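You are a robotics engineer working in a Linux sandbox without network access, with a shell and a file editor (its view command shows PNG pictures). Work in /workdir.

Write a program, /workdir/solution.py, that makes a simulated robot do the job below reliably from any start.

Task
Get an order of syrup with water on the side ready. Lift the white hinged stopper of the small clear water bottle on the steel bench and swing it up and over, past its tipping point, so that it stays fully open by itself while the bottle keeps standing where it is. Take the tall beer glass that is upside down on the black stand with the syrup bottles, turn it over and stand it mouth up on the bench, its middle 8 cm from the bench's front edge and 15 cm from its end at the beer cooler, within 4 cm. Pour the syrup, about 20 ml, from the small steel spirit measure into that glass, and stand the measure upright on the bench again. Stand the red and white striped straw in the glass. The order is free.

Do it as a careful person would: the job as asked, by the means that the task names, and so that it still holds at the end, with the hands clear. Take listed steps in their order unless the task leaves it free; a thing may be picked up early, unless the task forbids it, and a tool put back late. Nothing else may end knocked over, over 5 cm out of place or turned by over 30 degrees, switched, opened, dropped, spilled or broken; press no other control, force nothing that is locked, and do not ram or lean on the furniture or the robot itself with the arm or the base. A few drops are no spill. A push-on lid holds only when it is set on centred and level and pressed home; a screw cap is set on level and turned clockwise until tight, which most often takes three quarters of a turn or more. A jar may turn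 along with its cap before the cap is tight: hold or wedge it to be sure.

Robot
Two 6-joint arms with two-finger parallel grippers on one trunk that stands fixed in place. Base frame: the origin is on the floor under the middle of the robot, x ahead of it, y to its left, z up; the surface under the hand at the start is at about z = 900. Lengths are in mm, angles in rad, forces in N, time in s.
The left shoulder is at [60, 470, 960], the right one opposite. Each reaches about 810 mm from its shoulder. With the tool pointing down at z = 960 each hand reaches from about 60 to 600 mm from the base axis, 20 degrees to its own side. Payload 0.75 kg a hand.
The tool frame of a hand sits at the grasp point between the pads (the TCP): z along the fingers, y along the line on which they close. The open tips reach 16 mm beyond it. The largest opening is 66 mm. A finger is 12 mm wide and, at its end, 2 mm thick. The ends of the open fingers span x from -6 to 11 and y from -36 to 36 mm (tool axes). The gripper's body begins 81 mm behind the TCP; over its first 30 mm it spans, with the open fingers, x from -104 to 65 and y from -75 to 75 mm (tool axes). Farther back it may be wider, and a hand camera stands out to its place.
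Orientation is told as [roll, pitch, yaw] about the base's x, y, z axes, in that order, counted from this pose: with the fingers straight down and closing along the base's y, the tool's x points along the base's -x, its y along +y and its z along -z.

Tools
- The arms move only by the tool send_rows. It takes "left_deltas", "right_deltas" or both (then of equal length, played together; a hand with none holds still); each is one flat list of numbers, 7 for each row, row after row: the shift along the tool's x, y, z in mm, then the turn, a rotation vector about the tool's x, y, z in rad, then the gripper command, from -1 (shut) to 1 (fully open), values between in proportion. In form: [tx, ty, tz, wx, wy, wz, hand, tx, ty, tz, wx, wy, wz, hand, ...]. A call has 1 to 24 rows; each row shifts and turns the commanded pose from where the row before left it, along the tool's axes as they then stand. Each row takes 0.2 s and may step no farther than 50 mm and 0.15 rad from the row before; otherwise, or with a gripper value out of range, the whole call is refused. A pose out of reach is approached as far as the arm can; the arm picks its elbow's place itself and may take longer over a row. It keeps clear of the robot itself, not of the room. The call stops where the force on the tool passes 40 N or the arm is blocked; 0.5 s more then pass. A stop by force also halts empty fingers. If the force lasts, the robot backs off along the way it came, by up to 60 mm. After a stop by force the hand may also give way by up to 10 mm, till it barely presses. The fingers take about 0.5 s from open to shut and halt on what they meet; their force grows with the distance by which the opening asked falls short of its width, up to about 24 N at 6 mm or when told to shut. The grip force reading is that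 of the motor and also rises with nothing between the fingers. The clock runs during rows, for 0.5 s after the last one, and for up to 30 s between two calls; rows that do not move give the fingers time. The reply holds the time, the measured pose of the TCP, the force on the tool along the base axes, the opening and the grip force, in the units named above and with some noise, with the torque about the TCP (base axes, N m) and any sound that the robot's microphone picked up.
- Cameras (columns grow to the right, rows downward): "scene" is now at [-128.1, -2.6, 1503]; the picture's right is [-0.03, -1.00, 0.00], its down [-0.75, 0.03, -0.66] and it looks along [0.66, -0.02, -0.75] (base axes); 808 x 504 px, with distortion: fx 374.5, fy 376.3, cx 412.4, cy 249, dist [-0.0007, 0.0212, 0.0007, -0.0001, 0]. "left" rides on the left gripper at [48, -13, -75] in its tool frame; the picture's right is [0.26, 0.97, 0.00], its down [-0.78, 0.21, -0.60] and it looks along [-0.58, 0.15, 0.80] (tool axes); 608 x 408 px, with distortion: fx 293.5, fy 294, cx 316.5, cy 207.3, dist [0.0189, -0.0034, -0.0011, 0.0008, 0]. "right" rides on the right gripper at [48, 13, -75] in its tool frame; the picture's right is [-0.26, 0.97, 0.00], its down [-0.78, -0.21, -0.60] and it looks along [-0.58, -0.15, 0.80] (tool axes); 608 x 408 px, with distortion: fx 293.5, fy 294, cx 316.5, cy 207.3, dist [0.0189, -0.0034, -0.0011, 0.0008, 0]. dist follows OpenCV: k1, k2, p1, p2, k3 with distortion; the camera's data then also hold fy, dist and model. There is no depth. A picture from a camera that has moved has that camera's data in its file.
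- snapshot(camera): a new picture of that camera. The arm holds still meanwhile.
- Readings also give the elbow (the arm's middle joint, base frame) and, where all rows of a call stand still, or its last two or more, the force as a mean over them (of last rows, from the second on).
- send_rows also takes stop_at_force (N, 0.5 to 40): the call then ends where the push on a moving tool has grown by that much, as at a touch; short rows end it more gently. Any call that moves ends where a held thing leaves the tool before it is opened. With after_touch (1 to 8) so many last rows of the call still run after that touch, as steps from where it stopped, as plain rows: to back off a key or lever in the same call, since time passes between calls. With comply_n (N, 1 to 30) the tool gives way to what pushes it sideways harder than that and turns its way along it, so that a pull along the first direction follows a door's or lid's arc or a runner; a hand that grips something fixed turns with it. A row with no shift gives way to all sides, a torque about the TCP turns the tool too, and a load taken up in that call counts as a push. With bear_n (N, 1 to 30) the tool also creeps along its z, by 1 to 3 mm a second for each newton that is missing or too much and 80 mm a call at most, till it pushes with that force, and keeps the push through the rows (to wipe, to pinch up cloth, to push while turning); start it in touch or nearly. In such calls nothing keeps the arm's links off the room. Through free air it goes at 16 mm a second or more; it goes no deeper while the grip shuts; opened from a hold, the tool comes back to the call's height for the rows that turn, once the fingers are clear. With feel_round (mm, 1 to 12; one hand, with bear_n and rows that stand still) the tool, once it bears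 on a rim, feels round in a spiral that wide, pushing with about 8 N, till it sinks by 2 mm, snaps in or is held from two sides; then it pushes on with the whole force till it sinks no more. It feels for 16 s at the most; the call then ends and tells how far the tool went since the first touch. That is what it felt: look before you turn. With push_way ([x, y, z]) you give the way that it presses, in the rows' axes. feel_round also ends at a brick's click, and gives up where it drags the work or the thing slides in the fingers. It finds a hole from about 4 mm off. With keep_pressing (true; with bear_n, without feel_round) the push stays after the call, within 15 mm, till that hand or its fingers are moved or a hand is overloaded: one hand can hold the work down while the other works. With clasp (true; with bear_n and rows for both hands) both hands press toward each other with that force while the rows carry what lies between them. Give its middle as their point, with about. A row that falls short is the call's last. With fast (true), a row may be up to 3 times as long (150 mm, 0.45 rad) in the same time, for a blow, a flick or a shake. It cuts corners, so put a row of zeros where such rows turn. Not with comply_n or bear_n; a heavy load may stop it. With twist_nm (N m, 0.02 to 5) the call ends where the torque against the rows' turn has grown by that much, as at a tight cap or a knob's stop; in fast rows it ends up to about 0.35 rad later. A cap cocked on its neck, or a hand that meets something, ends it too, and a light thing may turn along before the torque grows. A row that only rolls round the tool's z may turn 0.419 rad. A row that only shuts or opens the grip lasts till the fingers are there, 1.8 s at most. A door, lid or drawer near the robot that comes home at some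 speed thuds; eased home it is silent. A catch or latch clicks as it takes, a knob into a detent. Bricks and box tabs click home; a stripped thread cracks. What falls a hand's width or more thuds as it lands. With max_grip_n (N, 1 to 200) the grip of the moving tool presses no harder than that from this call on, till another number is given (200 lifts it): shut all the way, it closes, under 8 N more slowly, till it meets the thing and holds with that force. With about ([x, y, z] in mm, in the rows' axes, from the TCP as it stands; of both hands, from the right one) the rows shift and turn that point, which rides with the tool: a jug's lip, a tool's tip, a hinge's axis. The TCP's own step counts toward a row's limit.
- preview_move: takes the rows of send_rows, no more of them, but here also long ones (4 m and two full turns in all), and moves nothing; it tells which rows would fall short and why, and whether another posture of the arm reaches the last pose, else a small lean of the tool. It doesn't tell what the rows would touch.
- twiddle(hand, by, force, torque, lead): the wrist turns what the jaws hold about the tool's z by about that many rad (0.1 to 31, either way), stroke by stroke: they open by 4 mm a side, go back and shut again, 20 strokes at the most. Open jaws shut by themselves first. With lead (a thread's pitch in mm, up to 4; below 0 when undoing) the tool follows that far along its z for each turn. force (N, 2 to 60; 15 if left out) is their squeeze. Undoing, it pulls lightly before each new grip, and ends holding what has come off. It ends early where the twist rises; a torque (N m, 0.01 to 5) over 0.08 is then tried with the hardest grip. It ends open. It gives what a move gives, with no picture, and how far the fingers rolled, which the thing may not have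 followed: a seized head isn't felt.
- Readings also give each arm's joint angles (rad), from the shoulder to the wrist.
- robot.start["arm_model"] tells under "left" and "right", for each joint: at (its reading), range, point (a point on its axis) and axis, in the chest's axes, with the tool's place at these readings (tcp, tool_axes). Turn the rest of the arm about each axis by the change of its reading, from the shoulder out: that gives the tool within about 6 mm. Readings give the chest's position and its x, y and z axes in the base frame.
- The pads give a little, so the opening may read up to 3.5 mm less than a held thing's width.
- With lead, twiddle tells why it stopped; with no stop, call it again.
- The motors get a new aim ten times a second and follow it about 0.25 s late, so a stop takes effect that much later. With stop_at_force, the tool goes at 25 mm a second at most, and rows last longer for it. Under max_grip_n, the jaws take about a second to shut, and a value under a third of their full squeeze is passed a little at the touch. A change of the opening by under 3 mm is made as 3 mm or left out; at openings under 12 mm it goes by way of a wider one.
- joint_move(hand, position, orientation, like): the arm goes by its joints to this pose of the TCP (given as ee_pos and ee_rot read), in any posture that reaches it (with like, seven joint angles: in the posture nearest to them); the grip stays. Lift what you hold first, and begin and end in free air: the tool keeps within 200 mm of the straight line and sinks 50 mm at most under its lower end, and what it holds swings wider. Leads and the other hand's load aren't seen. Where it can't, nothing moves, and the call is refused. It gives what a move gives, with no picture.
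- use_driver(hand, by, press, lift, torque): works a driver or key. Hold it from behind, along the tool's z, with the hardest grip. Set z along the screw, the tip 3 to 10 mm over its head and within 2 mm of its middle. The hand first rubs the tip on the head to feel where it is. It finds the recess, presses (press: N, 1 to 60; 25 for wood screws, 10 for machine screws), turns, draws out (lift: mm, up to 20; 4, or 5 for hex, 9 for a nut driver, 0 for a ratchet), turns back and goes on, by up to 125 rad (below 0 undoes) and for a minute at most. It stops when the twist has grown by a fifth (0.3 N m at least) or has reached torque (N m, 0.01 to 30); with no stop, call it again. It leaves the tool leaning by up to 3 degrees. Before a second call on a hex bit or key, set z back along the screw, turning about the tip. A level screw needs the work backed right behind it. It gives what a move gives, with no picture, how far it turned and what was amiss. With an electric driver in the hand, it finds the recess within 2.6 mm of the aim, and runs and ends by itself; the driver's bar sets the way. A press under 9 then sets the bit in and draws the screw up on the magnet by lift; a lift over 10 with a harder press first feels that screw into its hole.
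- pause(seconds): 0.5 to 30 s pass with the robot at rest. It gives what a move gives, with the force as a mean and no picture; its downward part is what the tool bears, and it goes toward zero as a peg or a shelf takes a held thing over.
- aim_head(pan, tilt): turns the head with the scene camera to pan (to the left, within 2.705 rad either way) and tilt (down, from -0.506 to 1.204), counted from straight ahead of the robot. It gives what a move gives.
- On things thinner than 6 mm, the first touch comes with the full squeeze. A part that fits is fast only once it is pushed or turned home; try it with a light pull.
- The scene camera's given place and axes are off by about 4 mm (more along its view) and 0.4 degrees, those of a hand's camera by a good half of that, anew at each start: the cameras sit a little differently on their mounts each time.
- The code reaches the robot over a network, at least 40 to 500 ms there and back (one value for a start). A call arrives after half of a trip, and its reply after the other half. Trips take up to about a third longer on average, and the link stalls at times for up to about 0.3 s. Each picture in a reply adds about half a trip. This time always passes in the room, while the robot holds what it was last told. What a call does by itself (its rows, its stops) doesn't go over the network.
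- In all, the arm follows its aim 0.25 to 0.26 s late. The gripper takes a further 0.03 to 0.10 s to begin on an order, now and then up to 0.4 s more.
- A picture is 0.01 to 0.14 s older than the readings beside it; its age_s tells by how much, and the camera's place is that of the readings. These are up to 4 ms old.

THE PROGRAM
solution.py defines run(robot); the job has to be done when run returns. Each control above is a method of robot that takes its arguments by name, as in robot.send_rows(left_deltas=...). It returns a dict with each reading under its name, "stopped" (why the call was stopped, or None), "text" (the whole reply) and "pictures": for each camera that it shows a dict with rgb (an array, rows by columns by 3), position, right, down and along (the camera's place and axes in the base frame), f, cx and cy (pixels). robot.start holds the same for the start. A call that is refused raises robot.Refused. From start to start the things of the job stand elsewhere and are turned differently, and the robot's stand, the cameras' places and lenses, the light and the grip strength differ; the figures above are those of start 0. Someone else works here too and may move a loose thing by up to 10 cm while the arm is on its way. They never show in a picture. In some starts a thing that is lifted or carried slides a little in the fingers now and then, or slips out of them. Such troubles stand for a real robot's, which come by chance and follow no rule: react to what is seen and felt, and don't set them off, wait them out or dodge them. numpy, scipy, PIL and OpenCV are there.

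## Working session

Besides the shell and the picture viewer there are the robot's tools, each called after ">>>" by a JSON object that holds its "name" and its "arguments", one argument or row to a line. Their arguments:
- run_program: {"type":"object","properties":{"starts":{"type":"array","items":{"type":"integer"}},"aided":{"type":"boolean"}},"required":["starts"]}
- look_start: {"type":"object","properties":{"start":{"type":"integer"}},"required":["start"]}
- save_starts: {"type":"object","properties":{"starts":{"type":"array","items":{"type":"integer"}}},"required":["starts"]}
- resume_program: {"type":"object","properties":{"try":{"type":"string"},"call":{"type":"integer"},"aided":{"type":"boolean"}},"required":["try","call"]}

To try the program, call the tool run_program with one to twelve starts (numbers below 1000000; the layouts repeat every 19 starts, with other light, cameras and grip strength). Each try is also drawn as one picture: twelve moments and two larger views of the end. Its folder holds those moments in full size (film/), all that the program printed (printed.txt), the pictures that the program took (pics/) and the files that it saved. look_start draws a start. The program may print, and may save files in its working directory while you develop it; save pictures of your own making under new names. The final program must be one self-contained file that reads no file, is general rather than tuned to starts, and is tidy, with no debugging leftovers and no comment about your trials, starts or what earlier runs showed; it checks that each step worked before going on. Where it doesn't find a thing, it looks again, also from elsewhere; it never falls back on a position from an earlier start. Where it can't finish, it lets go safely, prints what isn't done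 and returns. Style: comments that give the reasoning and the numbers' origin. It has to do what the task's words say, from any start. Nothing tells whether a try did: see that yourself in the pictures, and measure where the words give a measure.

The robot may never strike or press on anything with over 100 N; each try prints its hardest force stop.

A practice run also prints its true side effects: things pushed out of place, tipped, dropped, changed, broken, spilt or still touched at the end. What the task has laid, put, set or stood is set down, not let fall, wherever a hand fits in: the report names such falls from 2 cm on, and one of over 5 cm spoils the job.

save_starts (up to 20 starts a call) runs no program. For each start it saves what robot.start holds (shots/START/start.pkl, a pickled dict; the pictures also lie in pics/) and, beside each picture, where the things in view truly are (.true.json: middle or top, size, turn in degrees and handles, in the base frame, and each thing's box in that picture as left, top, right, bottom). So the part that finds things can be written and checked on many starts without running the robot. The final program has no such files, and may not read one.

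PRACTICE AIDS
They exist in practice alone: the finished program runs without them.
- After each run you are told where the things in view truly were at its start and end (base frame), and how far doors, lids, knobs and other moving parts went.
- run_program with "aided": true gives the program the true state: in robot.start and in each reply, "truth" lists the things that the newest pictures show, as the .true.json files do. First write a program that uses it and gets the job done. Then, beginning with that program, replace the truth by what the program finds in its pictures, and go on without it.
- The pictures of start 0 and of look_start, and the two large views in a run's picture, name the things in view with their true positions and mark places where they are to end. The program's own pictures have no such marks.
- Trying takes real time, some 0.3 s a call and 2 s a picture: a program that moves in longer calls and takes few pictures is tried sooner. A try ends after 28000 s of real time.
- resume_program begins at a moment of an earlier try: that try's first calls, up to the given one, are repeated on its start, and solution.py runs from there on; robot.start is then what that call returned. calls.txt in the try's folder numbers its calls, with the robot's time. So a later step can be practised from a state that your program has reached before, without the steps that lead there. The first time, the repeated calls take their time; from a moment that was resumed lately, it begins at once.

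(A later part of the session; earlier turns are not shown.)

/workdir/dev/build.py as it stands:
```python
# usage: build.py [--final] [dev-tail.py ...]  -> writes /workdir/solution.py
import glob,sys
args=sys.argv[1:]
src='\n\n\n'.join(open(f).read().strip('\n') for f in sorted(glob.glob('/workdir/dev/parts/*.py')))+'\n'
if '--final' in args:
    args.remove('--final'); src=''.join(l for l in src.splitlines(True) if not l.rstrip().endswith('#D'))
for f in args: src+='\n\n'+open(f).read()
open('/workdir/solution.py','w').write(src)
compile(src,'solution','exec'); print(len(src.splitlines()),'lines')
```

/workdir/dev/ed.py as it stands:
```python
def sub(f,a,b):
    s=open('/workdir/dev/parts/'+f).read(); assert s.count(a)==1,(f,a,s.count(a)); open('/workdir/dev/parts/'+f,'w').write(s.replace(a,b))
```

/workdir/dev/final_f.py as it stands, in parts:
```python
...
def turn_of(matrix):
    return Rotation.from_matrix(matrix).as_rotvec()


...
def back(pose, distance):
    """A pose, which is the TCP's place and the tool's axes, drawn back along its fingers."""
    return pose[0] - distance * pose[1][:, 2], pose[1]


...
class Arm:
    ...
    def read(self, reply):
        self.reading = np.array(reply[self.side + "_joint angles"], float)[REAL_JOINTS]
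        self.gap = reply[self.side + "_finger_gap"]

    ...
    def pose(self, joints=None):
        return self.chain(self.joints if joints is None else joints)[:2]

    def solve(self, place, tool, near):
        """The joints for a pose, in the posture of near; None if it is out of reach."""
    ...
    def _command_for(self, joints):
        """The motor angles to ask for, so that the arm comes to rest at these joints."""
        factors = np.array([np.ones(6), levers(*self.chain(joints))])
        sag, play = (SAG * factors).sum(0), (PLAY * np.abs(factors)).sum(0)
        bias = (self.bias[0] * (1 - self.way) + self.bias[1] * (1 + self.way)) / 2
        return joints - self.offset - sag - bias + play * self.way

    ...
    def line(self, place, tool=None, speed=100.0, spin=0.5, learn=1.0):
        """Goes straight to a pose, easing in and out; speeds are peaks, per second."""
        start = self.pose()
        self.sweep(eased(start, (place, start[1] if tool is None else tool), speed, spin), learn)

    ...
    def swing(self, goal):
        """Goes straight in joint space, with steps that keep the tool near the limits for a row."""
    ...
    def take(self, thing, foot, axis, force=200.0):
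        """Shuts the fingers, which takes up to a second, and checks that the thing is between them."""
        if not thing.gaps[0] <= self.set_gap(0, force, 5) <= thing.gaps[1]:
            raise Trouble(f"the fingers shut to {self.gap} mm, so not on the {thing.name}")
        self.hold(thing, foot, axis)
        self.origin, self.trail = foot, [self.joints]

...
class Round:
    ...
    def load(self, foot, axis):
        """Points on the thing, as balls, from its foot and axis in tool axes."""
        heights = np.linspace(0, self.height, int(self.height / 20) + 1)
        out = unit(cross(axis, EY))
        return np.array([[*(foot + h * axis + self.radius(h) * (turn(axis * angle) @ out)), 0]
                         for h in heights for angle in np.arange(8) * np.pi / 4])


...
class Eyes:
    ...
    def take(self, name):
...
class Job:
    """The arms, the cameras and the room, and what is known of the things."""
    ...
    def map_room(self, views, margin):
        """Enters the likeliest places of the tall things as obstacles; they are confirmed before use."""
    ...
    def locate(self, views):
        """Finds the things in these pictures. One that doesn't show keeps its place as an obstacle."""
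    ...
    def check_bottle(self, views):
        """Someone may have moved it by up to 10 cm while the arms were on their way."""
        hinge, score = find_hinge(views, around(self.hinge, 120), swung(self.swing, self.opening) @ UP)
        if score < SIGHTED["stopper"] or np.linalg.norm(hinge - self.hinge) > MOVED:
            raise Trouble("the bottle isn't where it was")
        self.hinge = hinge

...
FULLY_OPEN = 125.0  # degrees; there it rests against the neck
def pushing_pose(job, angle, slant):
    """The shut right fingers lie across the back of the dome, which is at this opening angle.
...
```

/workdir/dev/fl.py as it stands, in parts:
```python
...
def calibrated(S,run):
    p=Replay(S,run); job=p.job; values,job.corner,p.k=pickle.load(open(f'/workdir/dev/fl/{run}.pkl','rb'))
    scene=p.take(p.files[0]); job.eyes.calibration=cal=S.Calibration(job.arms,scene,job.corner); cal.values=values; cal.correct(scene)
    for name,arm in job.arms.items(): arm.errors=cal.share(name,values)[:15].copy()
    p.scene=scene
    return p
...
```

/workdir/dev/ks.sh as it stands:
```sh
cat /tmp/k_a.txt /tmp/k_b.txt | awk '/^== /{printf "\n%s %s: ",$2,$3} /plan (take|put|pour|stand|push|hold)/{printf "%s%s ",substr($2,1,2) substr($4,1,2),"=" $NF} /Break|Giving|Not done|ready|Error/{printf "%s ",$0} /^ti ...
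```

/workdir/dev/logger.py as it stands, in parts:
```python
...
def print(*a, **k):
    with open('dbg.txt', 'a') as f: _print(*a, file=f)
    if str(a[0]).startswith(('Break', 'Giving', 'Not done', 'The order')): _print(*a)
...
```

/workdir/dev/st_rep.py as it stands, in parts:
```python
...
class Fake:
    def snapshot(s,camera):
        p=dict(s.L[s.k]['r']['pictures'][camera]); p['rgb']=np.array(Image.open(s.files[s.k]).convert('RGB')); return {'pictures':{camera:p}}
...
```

>>> {"name": "resume_program", "arguments": {
  "try": "042_start231",
  "call": 60,
  "aided": true
}}

```text
start 231: the program ran to its end; ended at 148 s after 3 calls; force stops 0; side effects: none; picture: runs/044_start231/film.png
truly, at the start (base frame, mm): swing stopper middle [498.0, 30.0, 1143.0], turned to 0.0 degrees (shut 0.0, open 125.0); tall beer glass middle [588.0, 501.0, 979.0], turned 75.0 degrees; steel work bench top [670.0, -410.0, 900.0], turned -90.0 degrees; spirit measure middle [535.0, 261.0, 944.0], turned -91.0 degrees; paper straw middle [431.0, -44.0, 903.0], turned -7.0 degrees; black steel stand middle [784.0, 670.0, 450.0], turned -90.0 degrees; water flow lever middle [485.0, 613.0, 1274.0], turned to 80.0 degrees (shut 0.0, open 90.0); faceted tumbler middle [446.0, 651.0, 1021.0], turned -80.0 degrees; chilled water tap handle middle [453.0, 648.0, 1339.0], turned to 0.0 degrees (shut 0.0, open 48.0); paper towel middle [469.0, 688.0, 971.0], its own corners [[396.0, 825.0, 973.0], [396.0, 569.0, 947.0], [542.0, 562.0, 950.0], [542.0, 825.0, 974.0]], 96% lying open; drip tray grid middle [469.0, 701.0, 970.0], turned -90.0 degrees; beer tap handle middle [453.0, 733.0, 1345.0], turned to 0.0 degrees (shut 0.0, open 48.0); syrup bottle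 cap middle [666.0, 481.0, 1206.0], turned -48.0 degrees; peach syrup bottle middle [666.0, 481.0, 1058.0], turned -48.0 degrees; bar spoon middle [585.0, -310.0, 904.0], turned -90.0 degrees; braided beer hose middle [452.0, 562.0, 768.0]
truly, at the end (base frame, mm): swing stopper middle [472.0, 37.0, 1089.0], turned to 122.6 degrees (shut 0.0, open 125.0); tall beer glass middle [588.0, 501.0, 979.0], turned 75.0 degrees; steel work bench top [670.0, -410.0, 900.0], turned -90.0 degrees; spirit measure middle [535.0, 261.0, 944.0], turned -91.0 degrees; paper straw middle [431.0, -44.0, 903.0], turned -7.0 degrees; black steel stand middle [784.0, 670.0, 450.0], turned -90.0 degrees; small water bottle middle [499.0, 32.0, 1023.0], turned -101.0 degrees; faceted tumbler middle [640.0, 120.0, 949.0], turned -90.0 degrees; faceted tumbler middle [648.0, 20.0, 949.0], turned -70.0 degrees; faceted tumbler middle [640.0, -80.0, 949.0], turned -50.0 degrees; card reader middle [680.0, 250.0, 926.0], turned -82.0 degrees; tuna sandwich sign middle [680.0, -145.0, 901.0], turned 0.0 degrees; peach syrup bottle middle [666.0, 481.0, 1058.0], turned -48.0 degrees; bar spoon middle [585.0, -310.0, 904.0], turned -90.0 degrees; syrup bottle cap middle [666.0, 481.0, 1206.0], turned -48.0 degrees
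truly, parts that move: swing stopper turns from 0 (shut) to 125 (open) degrees: 0 at the start, 0 to 125 on the way, 122.6 at the end; water flow lever turns from 0 (shut) to 90 (open) degrees: 80 at the start, 80 to 80 on the way, 80 at the end; chilled water tap handle turns from 0 (shut) to 48 (open) degrees: 0 at the start, 0 to 0 on the way, 0 at the end; beer tap handle turns from 0 (shut) to 48 (open) degrees: 0 at the start, 0 to 0 on the way, 0 at the end
[449.3, 17.8, 1113.6] [20.9, 13.6, -3.9]
scene {'name': 'swing stopper', 'centre': [472.0, 37.0, 1089.0], 'handles': [[460.0, 39.0, 1084.0]], 'moves': 'turns', 'axis': [-0.18, -0.98, 0.0], 'pivot': [499.0, 32.0, 1109.0], 'now': 122.6, 'shut_open': [0.0, 125.0]}
scene {'name': 'small water bottle', 'centre': [499.0, 32.0, 1023.0], 'size': [68.0, 68.0, 247.0], 'yaw': -101.0, 'tilt': 0, 'foot_top_z': [900.0, 1147.0]}
right {'name': 'swing stopper', 'centre': [472.0, 37.0, 1089.0], 'handles': [[460.0, 39.0, 1084.0]], 'moves': 'turns', 'axis': [-0.18, -0.98, 0.0], 'pivot': [499.0, 32.0, 1109.0], 'now': 122.6, 'shut_open': [0.0, 125.0]}
right {'name': 'small water bottle', 'centre': [499.0, 32.0, 1023.0], 'size': [68.0, 68.0, 247.0], 'yaw': -101.0, 'tilt': 0, 'foot_top_z': [900.0, 1147.0]}
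left {'name': 'swing stopper', 'centre': [472.0, 37.0, 1089.0], 'handles': [[460.0, 39.0, 1084.0]], 'moves': 'turns', 'axis': [-0.18, -0.98, 0.0], 'pivot': [499.0, 32.0, 1109.0], 'now': 122.6, 'shut_open': [0.0, 125.0]}
left {'name': 'small water bottle', 'centre': [499.0, 32.0, 1023.0], 'size': [68.0, 68.0, 247.0], 'yaw': -101.0, 'tilt': 0, 'foot_top_z': [900.0, 1147.0]}
```

>>> {"name": "resume_program", "arguments": {
  "try": "042_start231",
  "call": 61,
  "aided": true
}}

```text
start 231: the program ran to its end; ended at 151 s after 3 calls; force stops 0; side effects: none; picture: runs/045_start231/film.png
truly, at the start (base frame, mm): swing stopper middle [498.0, 30.0, 1143.0], turned to 0.0 degrees (shut 0.0, open 125.0); tall beer glass middle [588.0, 501.0, 979.0], turned 75.0 degrees; steel work bench top [670.0, -410.0, 900.0], turned -90.0 degrees; spirit measure middle [535.0, 261.0, 944.0], turned -91.0 degrees; paper straw middle [431.0, -44.0, 903.0], turned -7.0 degrees; black steel stand middle [784.0, 670.0, 450.0], turned -90.0 degrees; water flow lever middle [485.0, 613.0, 1274.0], turned to 80.0 degrees (shut 0.0, open 90.0); faceted tumbler middle [446.0, 651.0, 1021.0], turned -80.0 degrees; chilled water tap handle middle [453.0, 648.0, 1339.0], turned to 0.0 degrees (shut 0.0, open 48.0); paper towel middle [469.0, 688.0, 971.0], its own corners [[396.0, 825.0, 973.0], [396.0, 569.0, 947.0], [542.0, 562.0, 950.0], [542.0, 825.0, 974.0]], 96% lying open; drip tray grid middle [469.0, 701.0, 970.0], turned -90.0 degrees; beer tap handle middle [453.0, 733.0, 1345.0], turned to 0.0 degrees (shut 0.0, open 48.0); syrup bottle cap middle [666.0, 481.0, 1206.0], turned -48.0 degrees; peach syrup bottle middle [666.0, 481.0, 1058.0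], turned -48.0 degrees; bar spoon middle [585.0, -310.0, 904.0], turned -90.0 degrees; braided beer hose middle [452.0, 562.0, 768.0]
truly, at the end (base frame, mm): swing stopper middle [472.0, 37.0, 1089.0], turned to 122.6 degrees (shut 0.0, open 125.0); tall beer glass middle [588.0, 501.0, 979.0], turned 75.0 degrees; spirit measure middle [535.0, 261.0, 944.0], turned -91.0 degrees; paper straw middle [431.0, -44.0, 903.0], turned -7.0 degrees; black steel stand middle [784.0, 670.0, 450.0], turned -90.0 degrees; small water bottle middle [499.0, 32.0, 1023.0], turned -101.0 degrees; faceted tumbler middle [640.0, -80.0, 949.0], turned -50.0 degrees; faceted tumbler middle [640.0, 120.0, 949.0], turned -90.0 degrees; faceted tumbler middle [648.0, 20.0, 949.0], turned -70.0 degrees; tuna sandwich sign middle [680.0, -145.0, 901.0], turned 0.0 degrees; card reader middle [680.0, 250.0, 926.0], turned -82.0 degrees; bar spoon middle [585.0, -310.0, 904.0], turned -90.0 degrees; top drawer middle [542.0, -300.0, 779.0], slid to 0.0 (shut 0.0, open 475.0); tongs middle [675.0, -386.0, 915.0], turned -90.0 degrees; peach syrup bottle middle [666.0, 481.0, 1058.0], turned -48.0 degrees; syrup bottle cap middle [666.0, 481.0, 1206.0], turned -48.0 degrees
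truly, parts that move: swing stopper turns from 0 (shut) to 125 (open) degrees: 0 at the start, 0 to 125 on the way, 122.6 at the end; water flow lever turns from 0 (shut) to 90 (open) degrees: 80 at the start, 80 to 80 on the way, 80 at the end; chilled water tap handle turns from 0 (shut) to 48 (open) degrees: 0 at the start, 0 to 0 on the way, 0 at the end; beer tap handle turns from 0 (shut) to 48 (open) degrees: 0 at the start, 0 to 0 on the way, 0 at the end; top drawer slides from 0 (shut) to 475 (open) mm: 0 at the start, 0 to 0 on the way, 0 at the end
[468.8, -57.2, 1088.5] [19.4, 11.5, -4.6]
scene {'name': 'swing stopper', 'centre': [472.0, 37.0, 1089.0], 'handles': [[460.0, 39.0, 1084.0]], 'moves': 'turns', 'axis': [-0.18, -0.98, 0.0], 'pivot': [499.0, 32.0, 1109.0], 'now': 122.6, 'shut_open': [0.0, 125.0]}
scene {'name': 'small water bottle', 'centre': [499.0, 32.0, 1023.0], 'size': [68.0, 68.0, 247.0], 'yaw': -101.0, 'tilt': 0, 'foot_top_z': [900.0, 1147.0]}
right {'name': 'swing stopper', 'centre': [472.0, 37.0, 1089.0], 'handles': [[460.0, 39.0, 1084.0]], 'moves': 'turns', 'axis': [-0.18, -0.98, 0.0], 'pivot': [499.0, 32.0, 1109.0], 'now': 122.6, 'shut_open': [0.0, 125.0]}
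right {'name': 'small water bottle', 'centre': [499.0, 32.0, 1023.0], 'size': [68.0, 68.0, 247.0], 'yaw': -101.0, 'tilt': 0, 'foot_top_z': [900.0, 1147.0]}
left {'name': 'swing stopper', 'centre': [472.0, 37.0, 1089.0], 'handles': [[460.0, 39.0, 1084.0]], 'moves': 'turns', 'axis': [-0.18, -0.98, 0.0], 'pivot': [499.0, 32.0, 1109.0], 'now': 122.6, 'shut_open': [0.0, 125.0]}
left {'name': 'small water bottle', 'centre': [499.0, 32.0, 1023.0], 'size': [68.0, 68.0, 247.0], 'yaw': -101.0, 'tilt': 0, 'foot_top_z': [900.0, 1147.0]}
```

```bash
cd /workdir; cp dev/final_f.py solution.py; ls runs | tail -4
```

```text
042_start234
043_start231
044_start231
045_start231
```

```bash
cd /workdir/dev; cat > t231.py <<'E'
from fl import *
S=load('/workdir/dev/final_f.py')
for run in ('042_start231','042_start230'):
    p=calibrated(S,run); job=p.job
    views=[p.scene]+[p.take(f) for f in p.files[1:p.k]]; job.map_room(views,0)
    job.locate([p.take(f) for f in p.files[p.k:p.k+3]]); job.check_bottle([p.take(f) for f in p.files[p.k+5:p.k+7]])
    print(run,job.hinge,job.swing.round(3).tolist(),[os.path.basename(f) for f in p.files[p.k+5:p.k+7]])
    pickle.dump((job.left.errors,job.right.errors,job.hinge,job.swing),open(f'fl_{run}.pkl','wb'))
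E
python3 t231.py
cat > probe.py <<'E'
def run(robot):
    import pickle
    first = pickle.load(open('/workdir/shots/3/start.pkl', 'rb'))
    now = robot.start
    class Shim:
        start, Refused = first, robot.Refused
        def __getattr__(s, name): return getattr(robot, name)
    job = Job(Shim()); right = job.right
    job.left.errors, right.errors, job.hinge, job.swing = pickle.load(open('/workdir/dev/fl_042_start%s.pkl' % WHICH, 'rb'))
    right.read(now); right.grip = -1.0
    slant = min((0, 10, 20, 30), key=lambda s: np.linalg.norm(turn_of(pushing_pose(job, 131, s)[1].T @ right.pose()[1])))
    a, b = (right.solve(*pushing_pose(job, x, slant), right.joints) for x in (121, 131))
    right.way = np.clip((b - a) / 0.002, -1, 1); right.command = right._command_for(b)
    def tell(tag):
        T = {t['name']: t for t in robot.snapshot(camera='scene')['truth']}
        b = T['small water bottle']; print(tag, T['swing stopper']['now'], b['centre'], b['yaw'], b['tilt'], np.round(right.pose()[0] - pushing_pose(job, 131, slant)[0], 1))
    tell('slant %d' % slant)
    variant(job, right, slant, tell)
E
cat > va.py <<'E'
WHICH = 231
def variant(job, right, slant, tell):
    place, tool = right.pose()
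    right.line(place + 10 * job.swing, tool, 15); tell('level')
    clear = pushing_pose(job, FULLY_OPEN - 13, slant)
    right.line(*clear, 25); tell('clear')
    right.line(*back(clear, 80), 60); tell('out')
E
python3 build.py --final probe.py va.py
```

```text
042_start231 [ 504.8   28.5 1109. ] [-0.998, -0.07, 0.0] ['057_scene.png', '058_right.png']
042_start230 [ 446.5   29.5 1109. ] [-0.998, -0.07, 0.0] ['061_scene.png', '062_right.png']
1934 lines
```

>>> {"name": "resume_program", "arguments": {
  "try": "042_start231",
  "call": 59,
  "aided": true
}}

```text
start 231: the program ran to its end; ended at 154 s after 7 calls; force stops 0; side effects: none; picture: runs/046_start231/film.png
truly, at the start (base frame, mm): swing stopper middle [498.0, 30.0, 1143.0], turned to 0.0 degrees (shut 0.0, open 125.0); tall beer glass middle [588.0, 501.0, 979.0], turned 75.0 degrees; steel work bench top [670.0, -410.0, 900.0], turned -90.0 degrees; spirit measure middle [535.0, 261.0, 944.0], turned -91.0 degrees; paper straw middle [431.0, -44.0, 903.0], turned -7.0 degrees; black steel stand middle [784.0, 670.0, 450.0], turned -90.0 degrees; water flow lever middle [485.0, 613.0, 1274.0], turned to 80.0 degrees (shut 0.0, open 90.0); faceted tumbler middle [446.0, 651.0, 1021.0], turned -80.0 degrees; chilled water tap handle middle [453.0, 648.0, 1339.0], turned to 0.0 degrees (shut 0.0, open 48.0); paper towel middle [469.0, 688.0, 971.0], its own corners [[396.0, 825.0, 973.0], [396.0, 569.0, 947.0], [542.0, 562.0, 950.0], [542.0, 825.0, 974.0]], 96% lying open; drip tray grid middle [469.0, 701.0, 970.0], turned -90.0 degrees; beer tap handle middle [453.0, 733.0, 1345.0], turned to 0.0 degrees (shut 0.0, open 48.0); syrup bottle cap middle [666.0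, 481.0, 1206.0], turned -48.0 degrees; peach syrup bottle middle [666.0, 481.0, 1058.0], turned -48.0 degrees; bar spoon middle [585.0, -310.0, 904.0], turned -90.0 degrees; braided beer hose middle [452.0, 562.0, 768.0]
truly, at the end (base frame, mm): swing stopper middle [474.0, 37.0, 1088.0], turned to 125.0 degrees (shut 0.0, open 125.0); tall beer glass middle [588.0, 501.0, 979.0], turned 75.0 degrees; spirit measure middle [535.0, 261.0, 944.0], turned -91.0 degrees; paper straw middle [431.0, -44.0, 903.0], turned -7.0 degrees; black steel stand middle [784.0, 670.0, 450.0], turned -90.0 degrees; small water bottle middle [500.0, 32.0, 1023.0], turned -100.0 degrees; faceted tumbler middle [640.0, -80.0, 949.0], turned -50.0 degrees; faceted tumbler middle [640.0, 120.0, 949.0], turned -90.0 degrees; faceted tumbler middle [648.0, 20.0, 949.0], turned -70.0 degrees; tuna sandwich sign middle [680.0, -145.0, 901.0], turned 0.0 degrees; card reader middle [680.0, 250.0, 926.0], turned -82.0 degrees; bar spoon middle [585.0, -310.0, 904.0], turned -90.0 degrees; top drawer middle [542.0, -300.0, 779.0], slid to 0.0 (shut 0.0, open 475.0); tongs middle [675.0, -386.0, 915.0], turned -90.0 degrees; peach syrup bottle middle [666.0, 481.0, 1058.0], turned -48.0 degrees; syrup bottle cap middle [666.0, 481.0, 1206.0], turned -48.0 degrees
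truly, parts that move: swing stopper turns from 0 (shut) to 125 (open) degrees: 0 at the start, 0 to 125 on the way, 125 at the end; water flow lever turns from 0 (shut) to 90 (open) degrees: 80 at the start, 80 to 80 on the way, 80 at the end; chilled water tap handle turns from 0 (shut) to 48 (open) degrees: 0 at the start, 0 to 0 on the way, 0 at the end; beer tap handle turns from 0 (shut) to 48 (open) degrees: 0 at the start, 0 to 0 on the way, 0 at the end; top drawer slides from 0 (shut) to 475 (open) mm: 0 at the start, 0 to 0 on the way, 0 at the end
slant 20 125.0 [501.0, 32.0, 1024.0] -99.0 1 [-3.5  2.4  1.8]
level 125.0 [500.0, 32.0, 1023.0] -100.0 0 [-14.4   2.6   4.6]
clear 125.0 [500.0, 32.0, 1023.0] -100.0 0 [-4.8  0.1 18.1]
out 125.0 [500.0, 32.0, 1023.0] -100.0 0 [ 11.2 -73.4  -8.7]
```

```bash
cd /workdir/dev; cat > vb.py <<'E'
WHICH = 231
def variant(job, right, slant, tell):
    clear = pushing_pose(job, FULLY_OPEN - 13, slant)
    right.line(*clear, 25); tell('clear')
    right.line(*pushing_pose(job, FULLY_OPEN + 2, slant), 15, learn=0); tell('again')
    right.line(*clear, 25); tell('clear')
    right.line(*back(clear, 80), 60); tell('out')
E
python3 build.py --final probe.py vb.py
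```

```text
1934 lines
```

>>> {"name": "resume_program", "arguments": {
  "try": "042_start231",
  "call": 59,
  "aided": true
}}

```text
start 231: the program ran to its end; ended at 155 s after 9 calls; force stops 0; side effects: none; picture: runs/047_start231/film.png
truly, at the start (base frame, mm): swing stopper middle [498.0, 30.0, 1143.0], turned to 0.0 degrees (shut 0.0, open 125.0); tall beer glass middle [588.0, 501.0, 979.0], turned 75.0 degrees; steel work bench top [670.0, -410.0, 900.0], turned -90.0 degrees; spirit measure middle [535.0, 261.0, 944.0], turned -91.0 degrees; paper straw middle [431.0, -44.0, 903.0], turned -7.0 degrees; black steel stand middle [784.0, 670.0, 450.0], turned -90.0 degrees; water flow lever middle [485.0, 613.0, 1274.0], turned to 80.0 degrees (shut 0.0, open 90.0); faceted tumbler middle [446.0, 651.0, 1021.0], turned -80.0 degrees; chilled water tap handle middle [453.0, 648.0, 1339.0], turned to 0.0 degrees (shut 0.0, open 48.0); paper towel middle [469.0, 688.0, 971.0], its own corners [[396.0, 825.0, 973.0], [396.0, 569.0, 947.0], [542.0, 562.0, 950.0], [542.0, 825.0, 974.0]], 96% lying open; drip tray grid middle [469.0, 701.0, 970.0], turned -90.0 degrees; beer tap handle middle [453.0, 733.0, 1345.0], turned to 0.0 degrees (shut 0.0, open 48.0); syrup bottle cap middle [666.0, 481.0, 1206.0], turned -48.0 degrees; peach syrup bottle middle [666.0, 481.0, 1058.0], turned -48.0 degrees; bar spoon middle [585.0, -310.0, 904.0], turned -90.0 degrees; braided beer hose middle [452.0, 562.0, 768.0]
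truly, at the end (base frame, mm): swing stopper middle [472.0, 37.0, 1089.0], turned to 122.7 degrees (shut 0.0, open 125.0); tall beer glass middle [588.0, 501.0, 979.0], turned 75.0 degrees; spirit measure middle [535.0, 261.0, 944.0], turned -91.0 degrees; paper straw middle [431.0, -44.0, 903.0], turned -7.0 degrees; black steel stand middle [784.0, 670.0, 450.0], turned -90.0 degrees; small water bottle middle [499.0, 32.0, 1023.0], turned -100.0 degrees; faceted tumbler middle [640.0, -80.0, 949.0], turned -50.0 degrees; faceted tumbler middle [640.0, 120.0, 949.0], turned -90.0 degrees; faceted tumbler middle [648.0, 20.0, 949.0], turned -70.0 degrees; tuna sandwich sign middle [680.0, -145.0, 901.0], turned 0.0 degrees; card reader middle [680.0, 250.0, 926.0], turned -82.0 degrees; bar spoon middle [585.0, -310.0, 904.0], turned -90.0 degrees; top drawer middle [542.0, -300.0, 779.0], slid to 0.0 (shut 0.0, open 475.0); tongs middle [675.0, -386.0, 915.0], turned -90.0 degrees; peach syrup bottle middle [666.0, 481.0, 1058.0], turned -48.0 degrees; syrup bottle cap middle [666.0, 481.0, 1206.0], turned -48.0 degrees
truly, parts that move: swing stopper turns from 0 (shut) to 125 (open) degrees: 0 at the start, 0 to 125 on the way, 122.7 at the end; water flow lever turns from 0 (shut) to 90 (open) degrees: 80 at the start, 80 to 80 on the way, 80 at the end; chilled water tap handle turns from 0 (shut) to 48 (open) degrees: 0 at the start, 0 to 0 on the way, 0 at the end; beer tap handle turns from 0 (shut) to 48 (open) degrees: 0 at the start, 0 to 0 on the way, 0 at the end; top drawer slides from 0 (shut) to 475 (open) mm: 0 at the start, 0 to 0 on the way, 0 at the end
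slant 20 125.0 [501.0, 32.0, 1024.0] -99.0 1 [-3.5  2.4  1.8]
clear 118.9 [499.0, 31.0, 1023.0] -99.0 0 [-6.9  1.7 19.9]
again 125.0 [499.0, 32.0, 1024.0] -100.0 0 [-2.5  0.5  4.1]
clear 122.7 [499.0, 32.0, 1023.0] -100.0 0 [-2.6 -1.5 17.4]
out 122.7 [499.0, 32.0, 1023.0] -100.0 0 [ 10.5 -74.   -6.6]
```

```bash
cd /workdir; cp dev/final_f.py solution.py
```

```text
(no output)
```

```bash
cd /workdir/dev; python3 - <<'E'
from ed import sub
sub('g_stopper.py','''    clear = pushing_pose(job, FULLY_OPEN - 13, slant)
''','''    # The fingers first draw off level; going straight back up, they would drag it along by some degrees.
    right.line(right.pose()[0] + 10 * job.swing, speed=15)
    clear = pushing_pose(job, FULLY_OPEN - 13, slant)
''')
E
(timeout 560 python3 k1.py 0 1 2 3 4 5 6 7 8 9 > /tmp/k_a.txt 2>&1 & timeout 560 python3 k1.py 10 11 12 13 14 15 16 17 18 > /tmp/k_b.txt 2>&1; wait); sh ks.sh | awk '{print $1,$2,$(NF-4),$(NF-3),$(NF-2),$(NF-1),$NF}' | tr '\n' ';'; echo; grep -c -E "Break|Error|Giving" /tmp/k_a.txt /tmp/k_b.txt
python3 build.py --final && python3 lint.py; cp ../solution.py final_g.py; diff final_f.py final_g.py; awk 'length>120' ../solution.py | wc -l
```

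```text
/tmp/k_a.txt:0
/tmp/k_b.txt:0
1907 lines
unused top run
1900 print(f"Breaking off {steps[0].__name__}: {trouble}.")
1905 print(f"Giving up: {trouble}.")
1907 print("Not done: " + "; ".join(missing) + "." if missing else "The order is ready.")
1505a1506,1507
>     # The fingers first draw off level; going straight back up, they would drag it along by some degrees.
>     right.line(right.pose()[0] + 10 * job.swing, speed=15)
1527c1529,1530
<         foot, score = GLASS.find(job.look("left"), job.stand_places(), -UP)
---
>         view, = job.look("left")
>         foot, score = GLASS.find([view], job.stand_places(), -UP)
1531a1535,1536
>     # At a fixed height its rings can be missed, and then the syrup bottle's edge passes for its wall.
>     foot[:2] = GLASS.refine(view, foot, -UP)[0][:2]
0awk: cmd. line:1: (FILENAME=- FNR=1) fatal: attempt to access field -4
```

```bash
cd /workdir/dev; wc /tmp/k_a.txt /tmp/k_b.txt; tail -5 /tmp/k_a.txt | cut -c1-200; grep -h -c "order is ready" /tmp/k_a.txt /tmp/k_b.txt; sh ks.sh | cut -c1-170; grep -n "refine\|spot" kin.py
```

```text
 1030  7373 42801 /tmp/k_a.txt
  932  6695 38869 /tmp/k_b.txt
 1962 14068 81670 total
   see glass 0.7
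   state 125 [ 500.  -20. 1109.] [-1. -0. -0.] [495.07 205.07 900.  ] [389.99 140.03 900.  ] True None True True set()
   shade 1.00 standing straw 0.90
The order is ready.
time 417 calls 197 pics 56 cpu 12
10
9

start 0: pust=30.0 hobo=28.4 tame=11.5 stme=12.0 tagl=7.4 stgl=26.2 tame=30.0 po13=13.4 stme=22.4 tast=17.9 pust=24.8 The order is ready. 431
start 1: pust=30.0 hobo=30.0 tagl=7.4 stgl=26.3 tame=30.0 po13=13.1 stme=22.2 tast=27.0 pust=24.9 The order is ready. 396
start 2: pust=30.0 hobo=30.0 tagl=7.4 stgl=26.3 tame=30.0 po13=13.1 stme=22.1 tast=27.0 pust=24.8 The order is ready. 398
start 3: pust=28.0 hobo=30.0 tagl=7.4 stgl=29.5 tame=20.6 po13=13.4 stme=21.7 tast=27.0 pust=24.0 The order is ready. 392
start 4: pust=30.0 hobo=30.0 tagl=7.4 stgl=26.3 tame=14.7 po13=13.1 stme=21.6 tast=27.0 pust=24.9 The order is ready. 391
start 5: pust=30.0 hobo=30.0 tame=30.0 stme=28.3 tagl=7.4 stgl=26.3 tame=30.0 po13=13.4 stme=22.5 tast=27.0 pust=24.8 The order is ready. 430
start 6: pust=30.0 hobo=30.0 tagl=7.4 stgl=26.3 tame=18.7 po13=13.1 stme=21.7 tast=27.0 pust=24.9 The order is ready. 392
start 7: pust=30.0 hobo=30.0 tagl=7.4 stgl=26.3 tame=26.7 po12=12.9 stme=18.9 tast=27.0 pust=24.9 The order is ready. 400
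start 8: pust=30.0 hobo=30.0 tame=30.0 stme=29.7 tagl=7.4 stgl=29.5 tame=30.0 po13=13.4 stme=22.4 tast=27.0 pust=24.9 The order is ready. 416
start 9: pust=30.0 hobo=30.0 tame=30.0 stme=29.7 tagl=7.4 stgl=29.5 tame=30.0 po13=13.4 stme=22.4 tast=27.0 pust=24.9 The order is ready. 417
start 10: pust=30.0 hobo=30.0 tagl=7.4 stgl=26.3 tame=30.0 po13=13.4 stme=22.4 tast=27.0 pust=24.8 The order is ready. 398
start 11: pust=26.0 hobo=30.0 tagl=7.4 stgl=29.5 tame=25.2 po13=13.4 stme=22.5 tast=21.8 pust=14.0 The order is ready. 384
start 12: pust=30.0 hobo=30.0 tagl=7.4 stgl=29.5 tame=28.1 po13=13.1 stme=21.9 tast=27.0 pust=24.9 The order is ready. 388
start 13: pust=26.0 hobo=30.0 tagl=7.4 stgl=29.5 tame=30.0 po13=13.1 stme=22.2 tast=27.0 pust=24.4 The order is ready. 377
start 14: pust=30.0 hobo=28.4 tagl=7.4 stgl=26.3 tame=30.0 po13=13.4 stme=22.5 tast=27.0 pust=24.9 The order is ready. 389
start 15: pust=30.0 hobo=30.0 tame=29.8 stme=29.7 tagl=7.4 stgl=26.3 tame=30.0 po13=13.4 stme=22.4 tast=27.0 pust=24.9 The order is ready. 433
start 16: pust=30.0 hobo=30.0 tame=29.5 stme=29.2 tagl=7.4 stgl=26.3 tame=30.0 po13=13.4 stme=22.4 tast=27.0 pust=24.9 The order is ready. 427
start 17: pust=30.0 hobo=30.0 tame=30.0 stme=29.3 tagl=7.4 stgl=26.3 tame=30.0 po13=13.4 stme=22.4 tast=27.0 pust=24.9 The order is ready. 431
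start 18: pust=26.0 hobo=30.0 tame=30.0 stme=28.9 tagl=7.4 stgl=29.5 tame=30.0 po13=13.4 stme=22.3 tast=27.0 pust=24.5 The order is ready. 418
74:        th.spot=lambda v,f,a,n=th.name:W[n][0]
```

>>> {"name": "run_program", "arguments": {
  "starts": [235,236,237,238,239,240,241,242,243,244,245,246],
  "aided": false
}}

```text
start 235: the program ran to its end; ended at 402 s after 185 calls; force stops 0; side effects: none; picture: runs/048_start235/film.png
truly, at the start (base frame, mm): swing stopper middle [448.0, 30.0, 1143.0], turned to 0.0 degrees (shut 0.0, open 125.0); tall beer glass middle [538.0, 501.0, 979.0], turned 75.0 degrees; steel work bench top [620.0, -410.0, 900.0], turned -90.0 degrees; spirit measure middle [363.0, 100.0, 944.0], turned -124.0 degrees; paper straw middle [419.0, -93.0, 903.0], turned -167.0 degrees; black steel stand middle [733.0, 670.0, 450.0], turned -90.0 degrees; faceted tumbler middle [396.0, 651.0, 1021.0], turned -80.0 degrees; chilled water tap handle middle [403.0, 648.0, 1339.0], turned to 0.0 degrees (shut 0.0, open 48.0); paper towel middle [419.0, 688.0, 971.0], its own corners [[346.0, 825.0, 973.0], [346.0, 569.0, 947.0], [492.0, 562.0, 950.0], [492.0, 825.0, 974.0]], 96% lying open; syrup bottle cap middle [616.0, 481.0, 1206.0], turned -48.0 degrees; drip tray grid middle [419.0, 701.0, 970.0], turned -90.0 degrees; peach syrup bottle middle [616.0, 481.0, 1058.0], turned -48.0 degrees; bar spoon middle [535.0, -310.0, 904.0], turned -90.0 degrees; syrup bottle cap middle [701.0, 482.0, 1206.0], turned -28.0 degrees; card reader cancel key middle [555.0, 256.0, 925.0], slid to -0.0 (shut 0.0, open 2.0); card reader seven key middle [571.0, 258.0, 928.0], slid to -0.0 (shut 0.0, open 2.0)
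truly, at the end (base frame, mm): swing stopper middle [420.0, 29.0, 1088.0], turned to 125.0 degrees (shut 0.0, open 125.0); tall beer glass middle [342.0, 189.0, 979.0], turned 4.0 degrees; spirit measure middle [364.0, 99.0, 944.0], turned -123.0 degrees; paper straw middle [335.0, 181.0, 1010.0], turned -134.0 degrees; black steel stand middle [733.0, 670.0, 450.0], turned -90.0 degrees; small water bottle middle [447.0, 28.0, 1023.0], turned -92.0 degrees; syrup bottle cap middle [616.0, 481.0, 1206.0], turned -48.0 degrees; card reader cancel key middle [555.0, 256.0, 925.0], slid to -0.0 (shut 0.0, open 2.0); card reader zero key middle [557.0, 240.0, 925.0], slid to -0.0 (shut 0.0, open 2.0); card reader seven key middle [571.0, 258.0, 928.0], slid to -0.0 (shut 0.0, open 2.0); card reader enter key middle [559.0, 223.0, 925.0], slid to -0.0 (shut 0.0, open 2.0); chilled water tap handle middle [403.0, 648.0, 1339.0], turned to 0.0 degrees (shut 0.0, open 48.0); card reader eight key middle [573.0, 242.0, 928.0], slid to -0.0 (shut 0.0, open 2.0); peach syrup bottle middle [616.0, 481.0, 1058.0], turned -48.0 degrees; card reader four key middle [587.0, 261.0, 931.0], slid to -0.0 (shut 0.0, open 2.0); card reader nine key middle [576.0, 226.0, 928.0], slid to -0.0 (shut 0.0, open 2.0)
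truly, parts that move: swing stopper turns from 0 (shut) to 125 (open) degrees: 0 at the start, 0 to 125 on the way, 125 at the end; chilled water tap handle turns from 0 (shut) to 48 (open) degrees: 0 at the start, 0 to 0 on the way, 0 at the end; card reader cancel key slides from 0 (shut) to 2 (open) mm: -0 at the start, -0 to -0 on the way, -0 at the end; card reader seven key slides from 0 (shut) to 2 (open) mm: -0 at the start, -0 to -0 on the way, -0 at the end; card reader zero key slides from 0 (shut) to 2 (open) mm: -0 at the start, -0 to -0 on the way, -0 at the end; card reader enter key slides from 0 (shut) to 2 (open) mm: -0 at the start, -0 to -0 on the way, -0 at the end; kitchen scale tare button slides from 0 (shut) to 2 (open) mm: -0 at the start, -0 to -0 on the way, -0 at the end; card reader eight key slides from 0 (shut) to 2 (open) mm: -0 at the start, -0 to -0 on the way, -0 at the end
The order is ready.

start 236: the program ran to its end; ended at 479 s after 224 calls; force stops 0; side effects: none; picture: runs/048_start236/film.png
truly, at the start (base frame, mm): swing stopper middle [498.0, -20.0, 1143.0], turned to 0.0 degrees (shut 0.0, open 125.0); tall beer glass middle [588.0, 451.0, 979.0], turned 75.0 degrees; steel work bench top [670.0, -460.0, 900.0], turned -90.0 degrees; spirit measure middle [502.0, 73.0, 944.0], turned -46.0 degrees; paper straw middle [354.0, -115.0, 903.0], turned -133.0 degrees; black steel stand middle [784.0, 620.0, 450.0], turned -90.0 degrees; water flow lever middle [485.0, 563.0, 1274.0], turned to 80.0 degrees (shut 0.0, open 90.0); faceted tumbler middle [446.0, 601.0, 1021.0], turned -80.0 degrees; chilled water tap handle middle [453.0, 598.0, 1339.0], turned to 0.0 degrees (shut 0.0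, open 48.0); paper towel middle [469.0, 638.0, 971.0], its own corners [[396.0, 775.0, 973.0], [396.0, 519.0, 947.0], [542.0, 512.0, 950.0], [542.0, 775.0, 974.0]], 96% lying open; drip tray grid middle [469.0, 651.0, 970.0], turned -90.0 degrees; syrup bottle cap middle [666.0, 431.0, 1206.0], turned -48.0 degrees; bar spoon middle [585.0, -360.0, 904.0], turned -90.0 degrees; peach syrup bottle middle [666.0, 431.0, 1058.0], turned -48.0 degrees; braided beer hose middle [452.0, 512.0, 768.0]; bucket bail middle [406.0, 645.0, 771.0], turned to -0.0 degrees (shut 0.0, open 170.0)
truly, at the end (base frame, mm): swing stopper middle [469.0, -21.0, 1088.0], turned to 125.0 degrees (shut 0.0, open 125.0); tall beer glass middle [391.0, 141.0, 979.0], turned -7.0 degrees; spirit measure middle [501.0, 200.0, 944.0], turned -46.0 degrees; paper straw middle [382.0, 134.0, 1010.0], turned -143.0 degrees; black steel stand middle [784.0, 620.0, 450.0], turned -90.0 degrees; small water bottle middle [496.0, -22.0, 1023.0], turned -93.0 degrees; syrup bottle cap middle [666.0, 431.0, 1206.0], turned -48.0 degrees; card reader cancel key middle [605.0, 206.0, 925.0], slid to -0.0 (shut 0.0, open 2.0); card reader zero key middle [607.0, 190.0, 925.0], slid to -0.0 (shut 0.0, open 2.0); card reader seven key middle [621.0, 208.0, 928.0], slid to -0.0 (shut 0.0, open 2.0); card reader enter key middle [609.0, 173.0, 925.0], slid to -0.0 (shut 0.0, open 2.0); chilled water tap handle middle [453.0, 598.0, 1339.0], turned to 0.0 degrees (shut 0.0, open 48.0); card reader eight key middle [623.0, 192.0, 928.0], slid to -0.0 (shut 0.0, open 2.0); peach syrup bottle middle [666.0, 431.0, 1058.0], turned -48.0 degrees; card reader four key middle [637.0, 211.0, 931.0], slid to -0.0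 (shut 0.0, open 2.0); faceted tumbler middle [446.0, 601.0, 1021.0], turned -80.0 degrees
truly, parts that move: swing stopper turns from 0 (shut) to 125 (open) degrees: 0 at the start, 0 to 125 on the way, 125 at the end; water flow lever turns from 0 (shut) to 90 (open) degrees: 80 at the start, 80 to 80 on the way, 80 at the end; chilled water tap handle turns from 0 (shut) to 48 (open) degrees: 0 at the start, 0 to 0 on the way, 0 at the end; bucket bail turns from 0 (shut) to 170 (open) degrees: -0 at the start, -0 to -0 on the way, -0 at the end; card reader cancel key slides from 0 (shut) to 2 (open) mm: -0 at the start, -0 to -0 on the way, -0 at the end; card reader zero key slides from 0 (shut) to 2 (open) mm: -0 at the start, -0 to -0 on the way, -0 at the end; card reader enter key slides from 0 (shut) to 2 (open) mm: -0 at the start, -0 to -0 on the way, -0 at the end; card reader seven key slides from 0 (shut) to 2 (open) mm: -0 at the start, -0 to -0 on the way, -0 at the end
The order is ready.

start 237: the program ran to its end; ended at 469 s after 237 calls; force stops 0; side effects: none; picture: runs/048_start237/film.png
truly, at the start (base frame, mm): swing stopper middle [498.0, -20.0, 1143.0], turned to 0.0 degrees (shut 0.0, open 125.0); tall beer glass middle [588.0, 451.0, 979.0], turned 75.0 degrees; steel work bench top [670.0, -460.0, 900.0], turned -90.0 degrees; spirit measure middle [463.0, 65.0, 944.0], turned 157.0 degrees; paper straw middle [369.0, -175.0, 903.0], turned -141.0 degrees; black steel stand middle [784.0, 620.0, 450.0], turned -90.0 degrees; water flow lever middle [485.0, 563.0, 1274.0], turned to 80.0 degrees (shut 0.0, open 90.0); faceted tumbler middle [446.0, 601.0, 1021.0], turned -80.0 degrees; chilled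 water tap handle middle [453.0, 598.0, 1339.0], turned to 0.0 degrees (shut 0.0, open 48.0); paper towel middle [469.0, 638.0, 971.0], its own corners [[396.0, 775.0, 973.0], [396.0, 519.0, 947.0], [542.0, 512.0, 950.0], [542.0, 775.0, 974.0]], 96% lying open; drip tray grid middle [469.0, 651.0, 970.0], turned -90.0 degrees; beer tap handle middle [453.0, 683.0, 1345.0], turned to 0.0 degrees (shut 0.0, open 48.0); syrup bottle cap middle [666.0, 431.0, 1206.0], turned -48.0 degrees; bar spoon middle [585.0, -360.0, 904.0], turned -90.0 degrees; peach syrup bottle middle [666.0, 431.0, 1058.0], turned -48.0 degrees; braided beer hose middle [452.0, 512.0, 768.0]
truly, at the end (base frame, mm): swing stopper middle [471.0, -23.0, 1088.0], turned to 125.0 degrees (shut 0.0, open 125.0); tall beer glass middle [388.0, 138.0, 979.0], turned -22.0 degrees; spirit measure middle [499.0, 203.0, 944.0], turned 168.0 degrees; paper straw middle [378.0, 133.0, 1010.0], turned -152.0 degrees; black steel stand middle [784.0, 620.0, 450.0], turned -90.0 degrees; small water bottle middle [498.0, -24.0, 1023.0], turned -91.0 degrees; syrup bottle cap middle [666.0, 431.0, 1206.0], turned -48.0 degrees; card reader cancel key middle [605.0, 206.0, 925.0], slid to -0.0 (shut 0.0, open 2.0); card reader zero key middle [607.0, 190.0, 925.0], slid to -0.0 (shut 0.0, open 2.0); card reader seven key middle [621.0, 208.0, 928.0], slid to -0.0 (shut 0.0, open 2.0); card reader enter key middle [609.0, 173.0, 925.0], slid to -0.0 (shut 0.0, open 2.0); card reader eight key middle [623.0, 192.0, 928.0], slid to -0.0 (shut 0.0, open 2.0); chilled water tap handle middle [453.0, 598.0, 1339.0], turned to 0.0 degrees (shut 0.0, open 48.0); peach syrup bottle middle [666.0, 431.0, 1058.0],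 turned -48.0 degrees; card reader four key middle [637.0, 211.0, 931.0], slid to -0.0 (shut 0.0, open 2.0); card reader nine key middle [626.0, 176.0, 928.0], slid to -0.0 (shut 0.0, open 2.0)
truly, parts that move: swing stopper turns from 0 (shut) to 125 (open) degrees: 0 at the start, 0 to 125 on the way, 125 at the end; water flow lever turns from 0 (shut) to 90 (open) degrees: 80 at the start, 80 to 80 on the way, 80 at the end; chilled water tap handle turns from 0 (shut) to 48 (open) degrees: 0 at the start, 0 to 0 on the way, 0 at the end; beer tap handle turns from 0 (shut) to 48 (open) degrees: 0 at the start, 0 to 0 on the way, 0 at the end; card reader cancel key slides from 0 (shut) to 2 (open) mm: -0 at the start, -0 to -0 on the way, -0 at the end; card reader zero key slides from 0 (shut) to 2 (open) mm: -0 at the start, -0 to -0 on the way, -0 at the end; card reader enter key slides from 0 (shut) to 2 (open) mm: -0 at the start, -0 to -0 on the way, -0 at the end; card reader seven key slides from 0 (shut) to 2 (open) mm: -0 at the start, -0 to -0 on the way, -0 at the end
Breaking off stand_straw: the straw isn't where it was.
The order is ready.

start 238: the program ran to its end; ended at 416 s after 183 calls; force stops 0; side effects: none; picture: runs/048_start238/film.png
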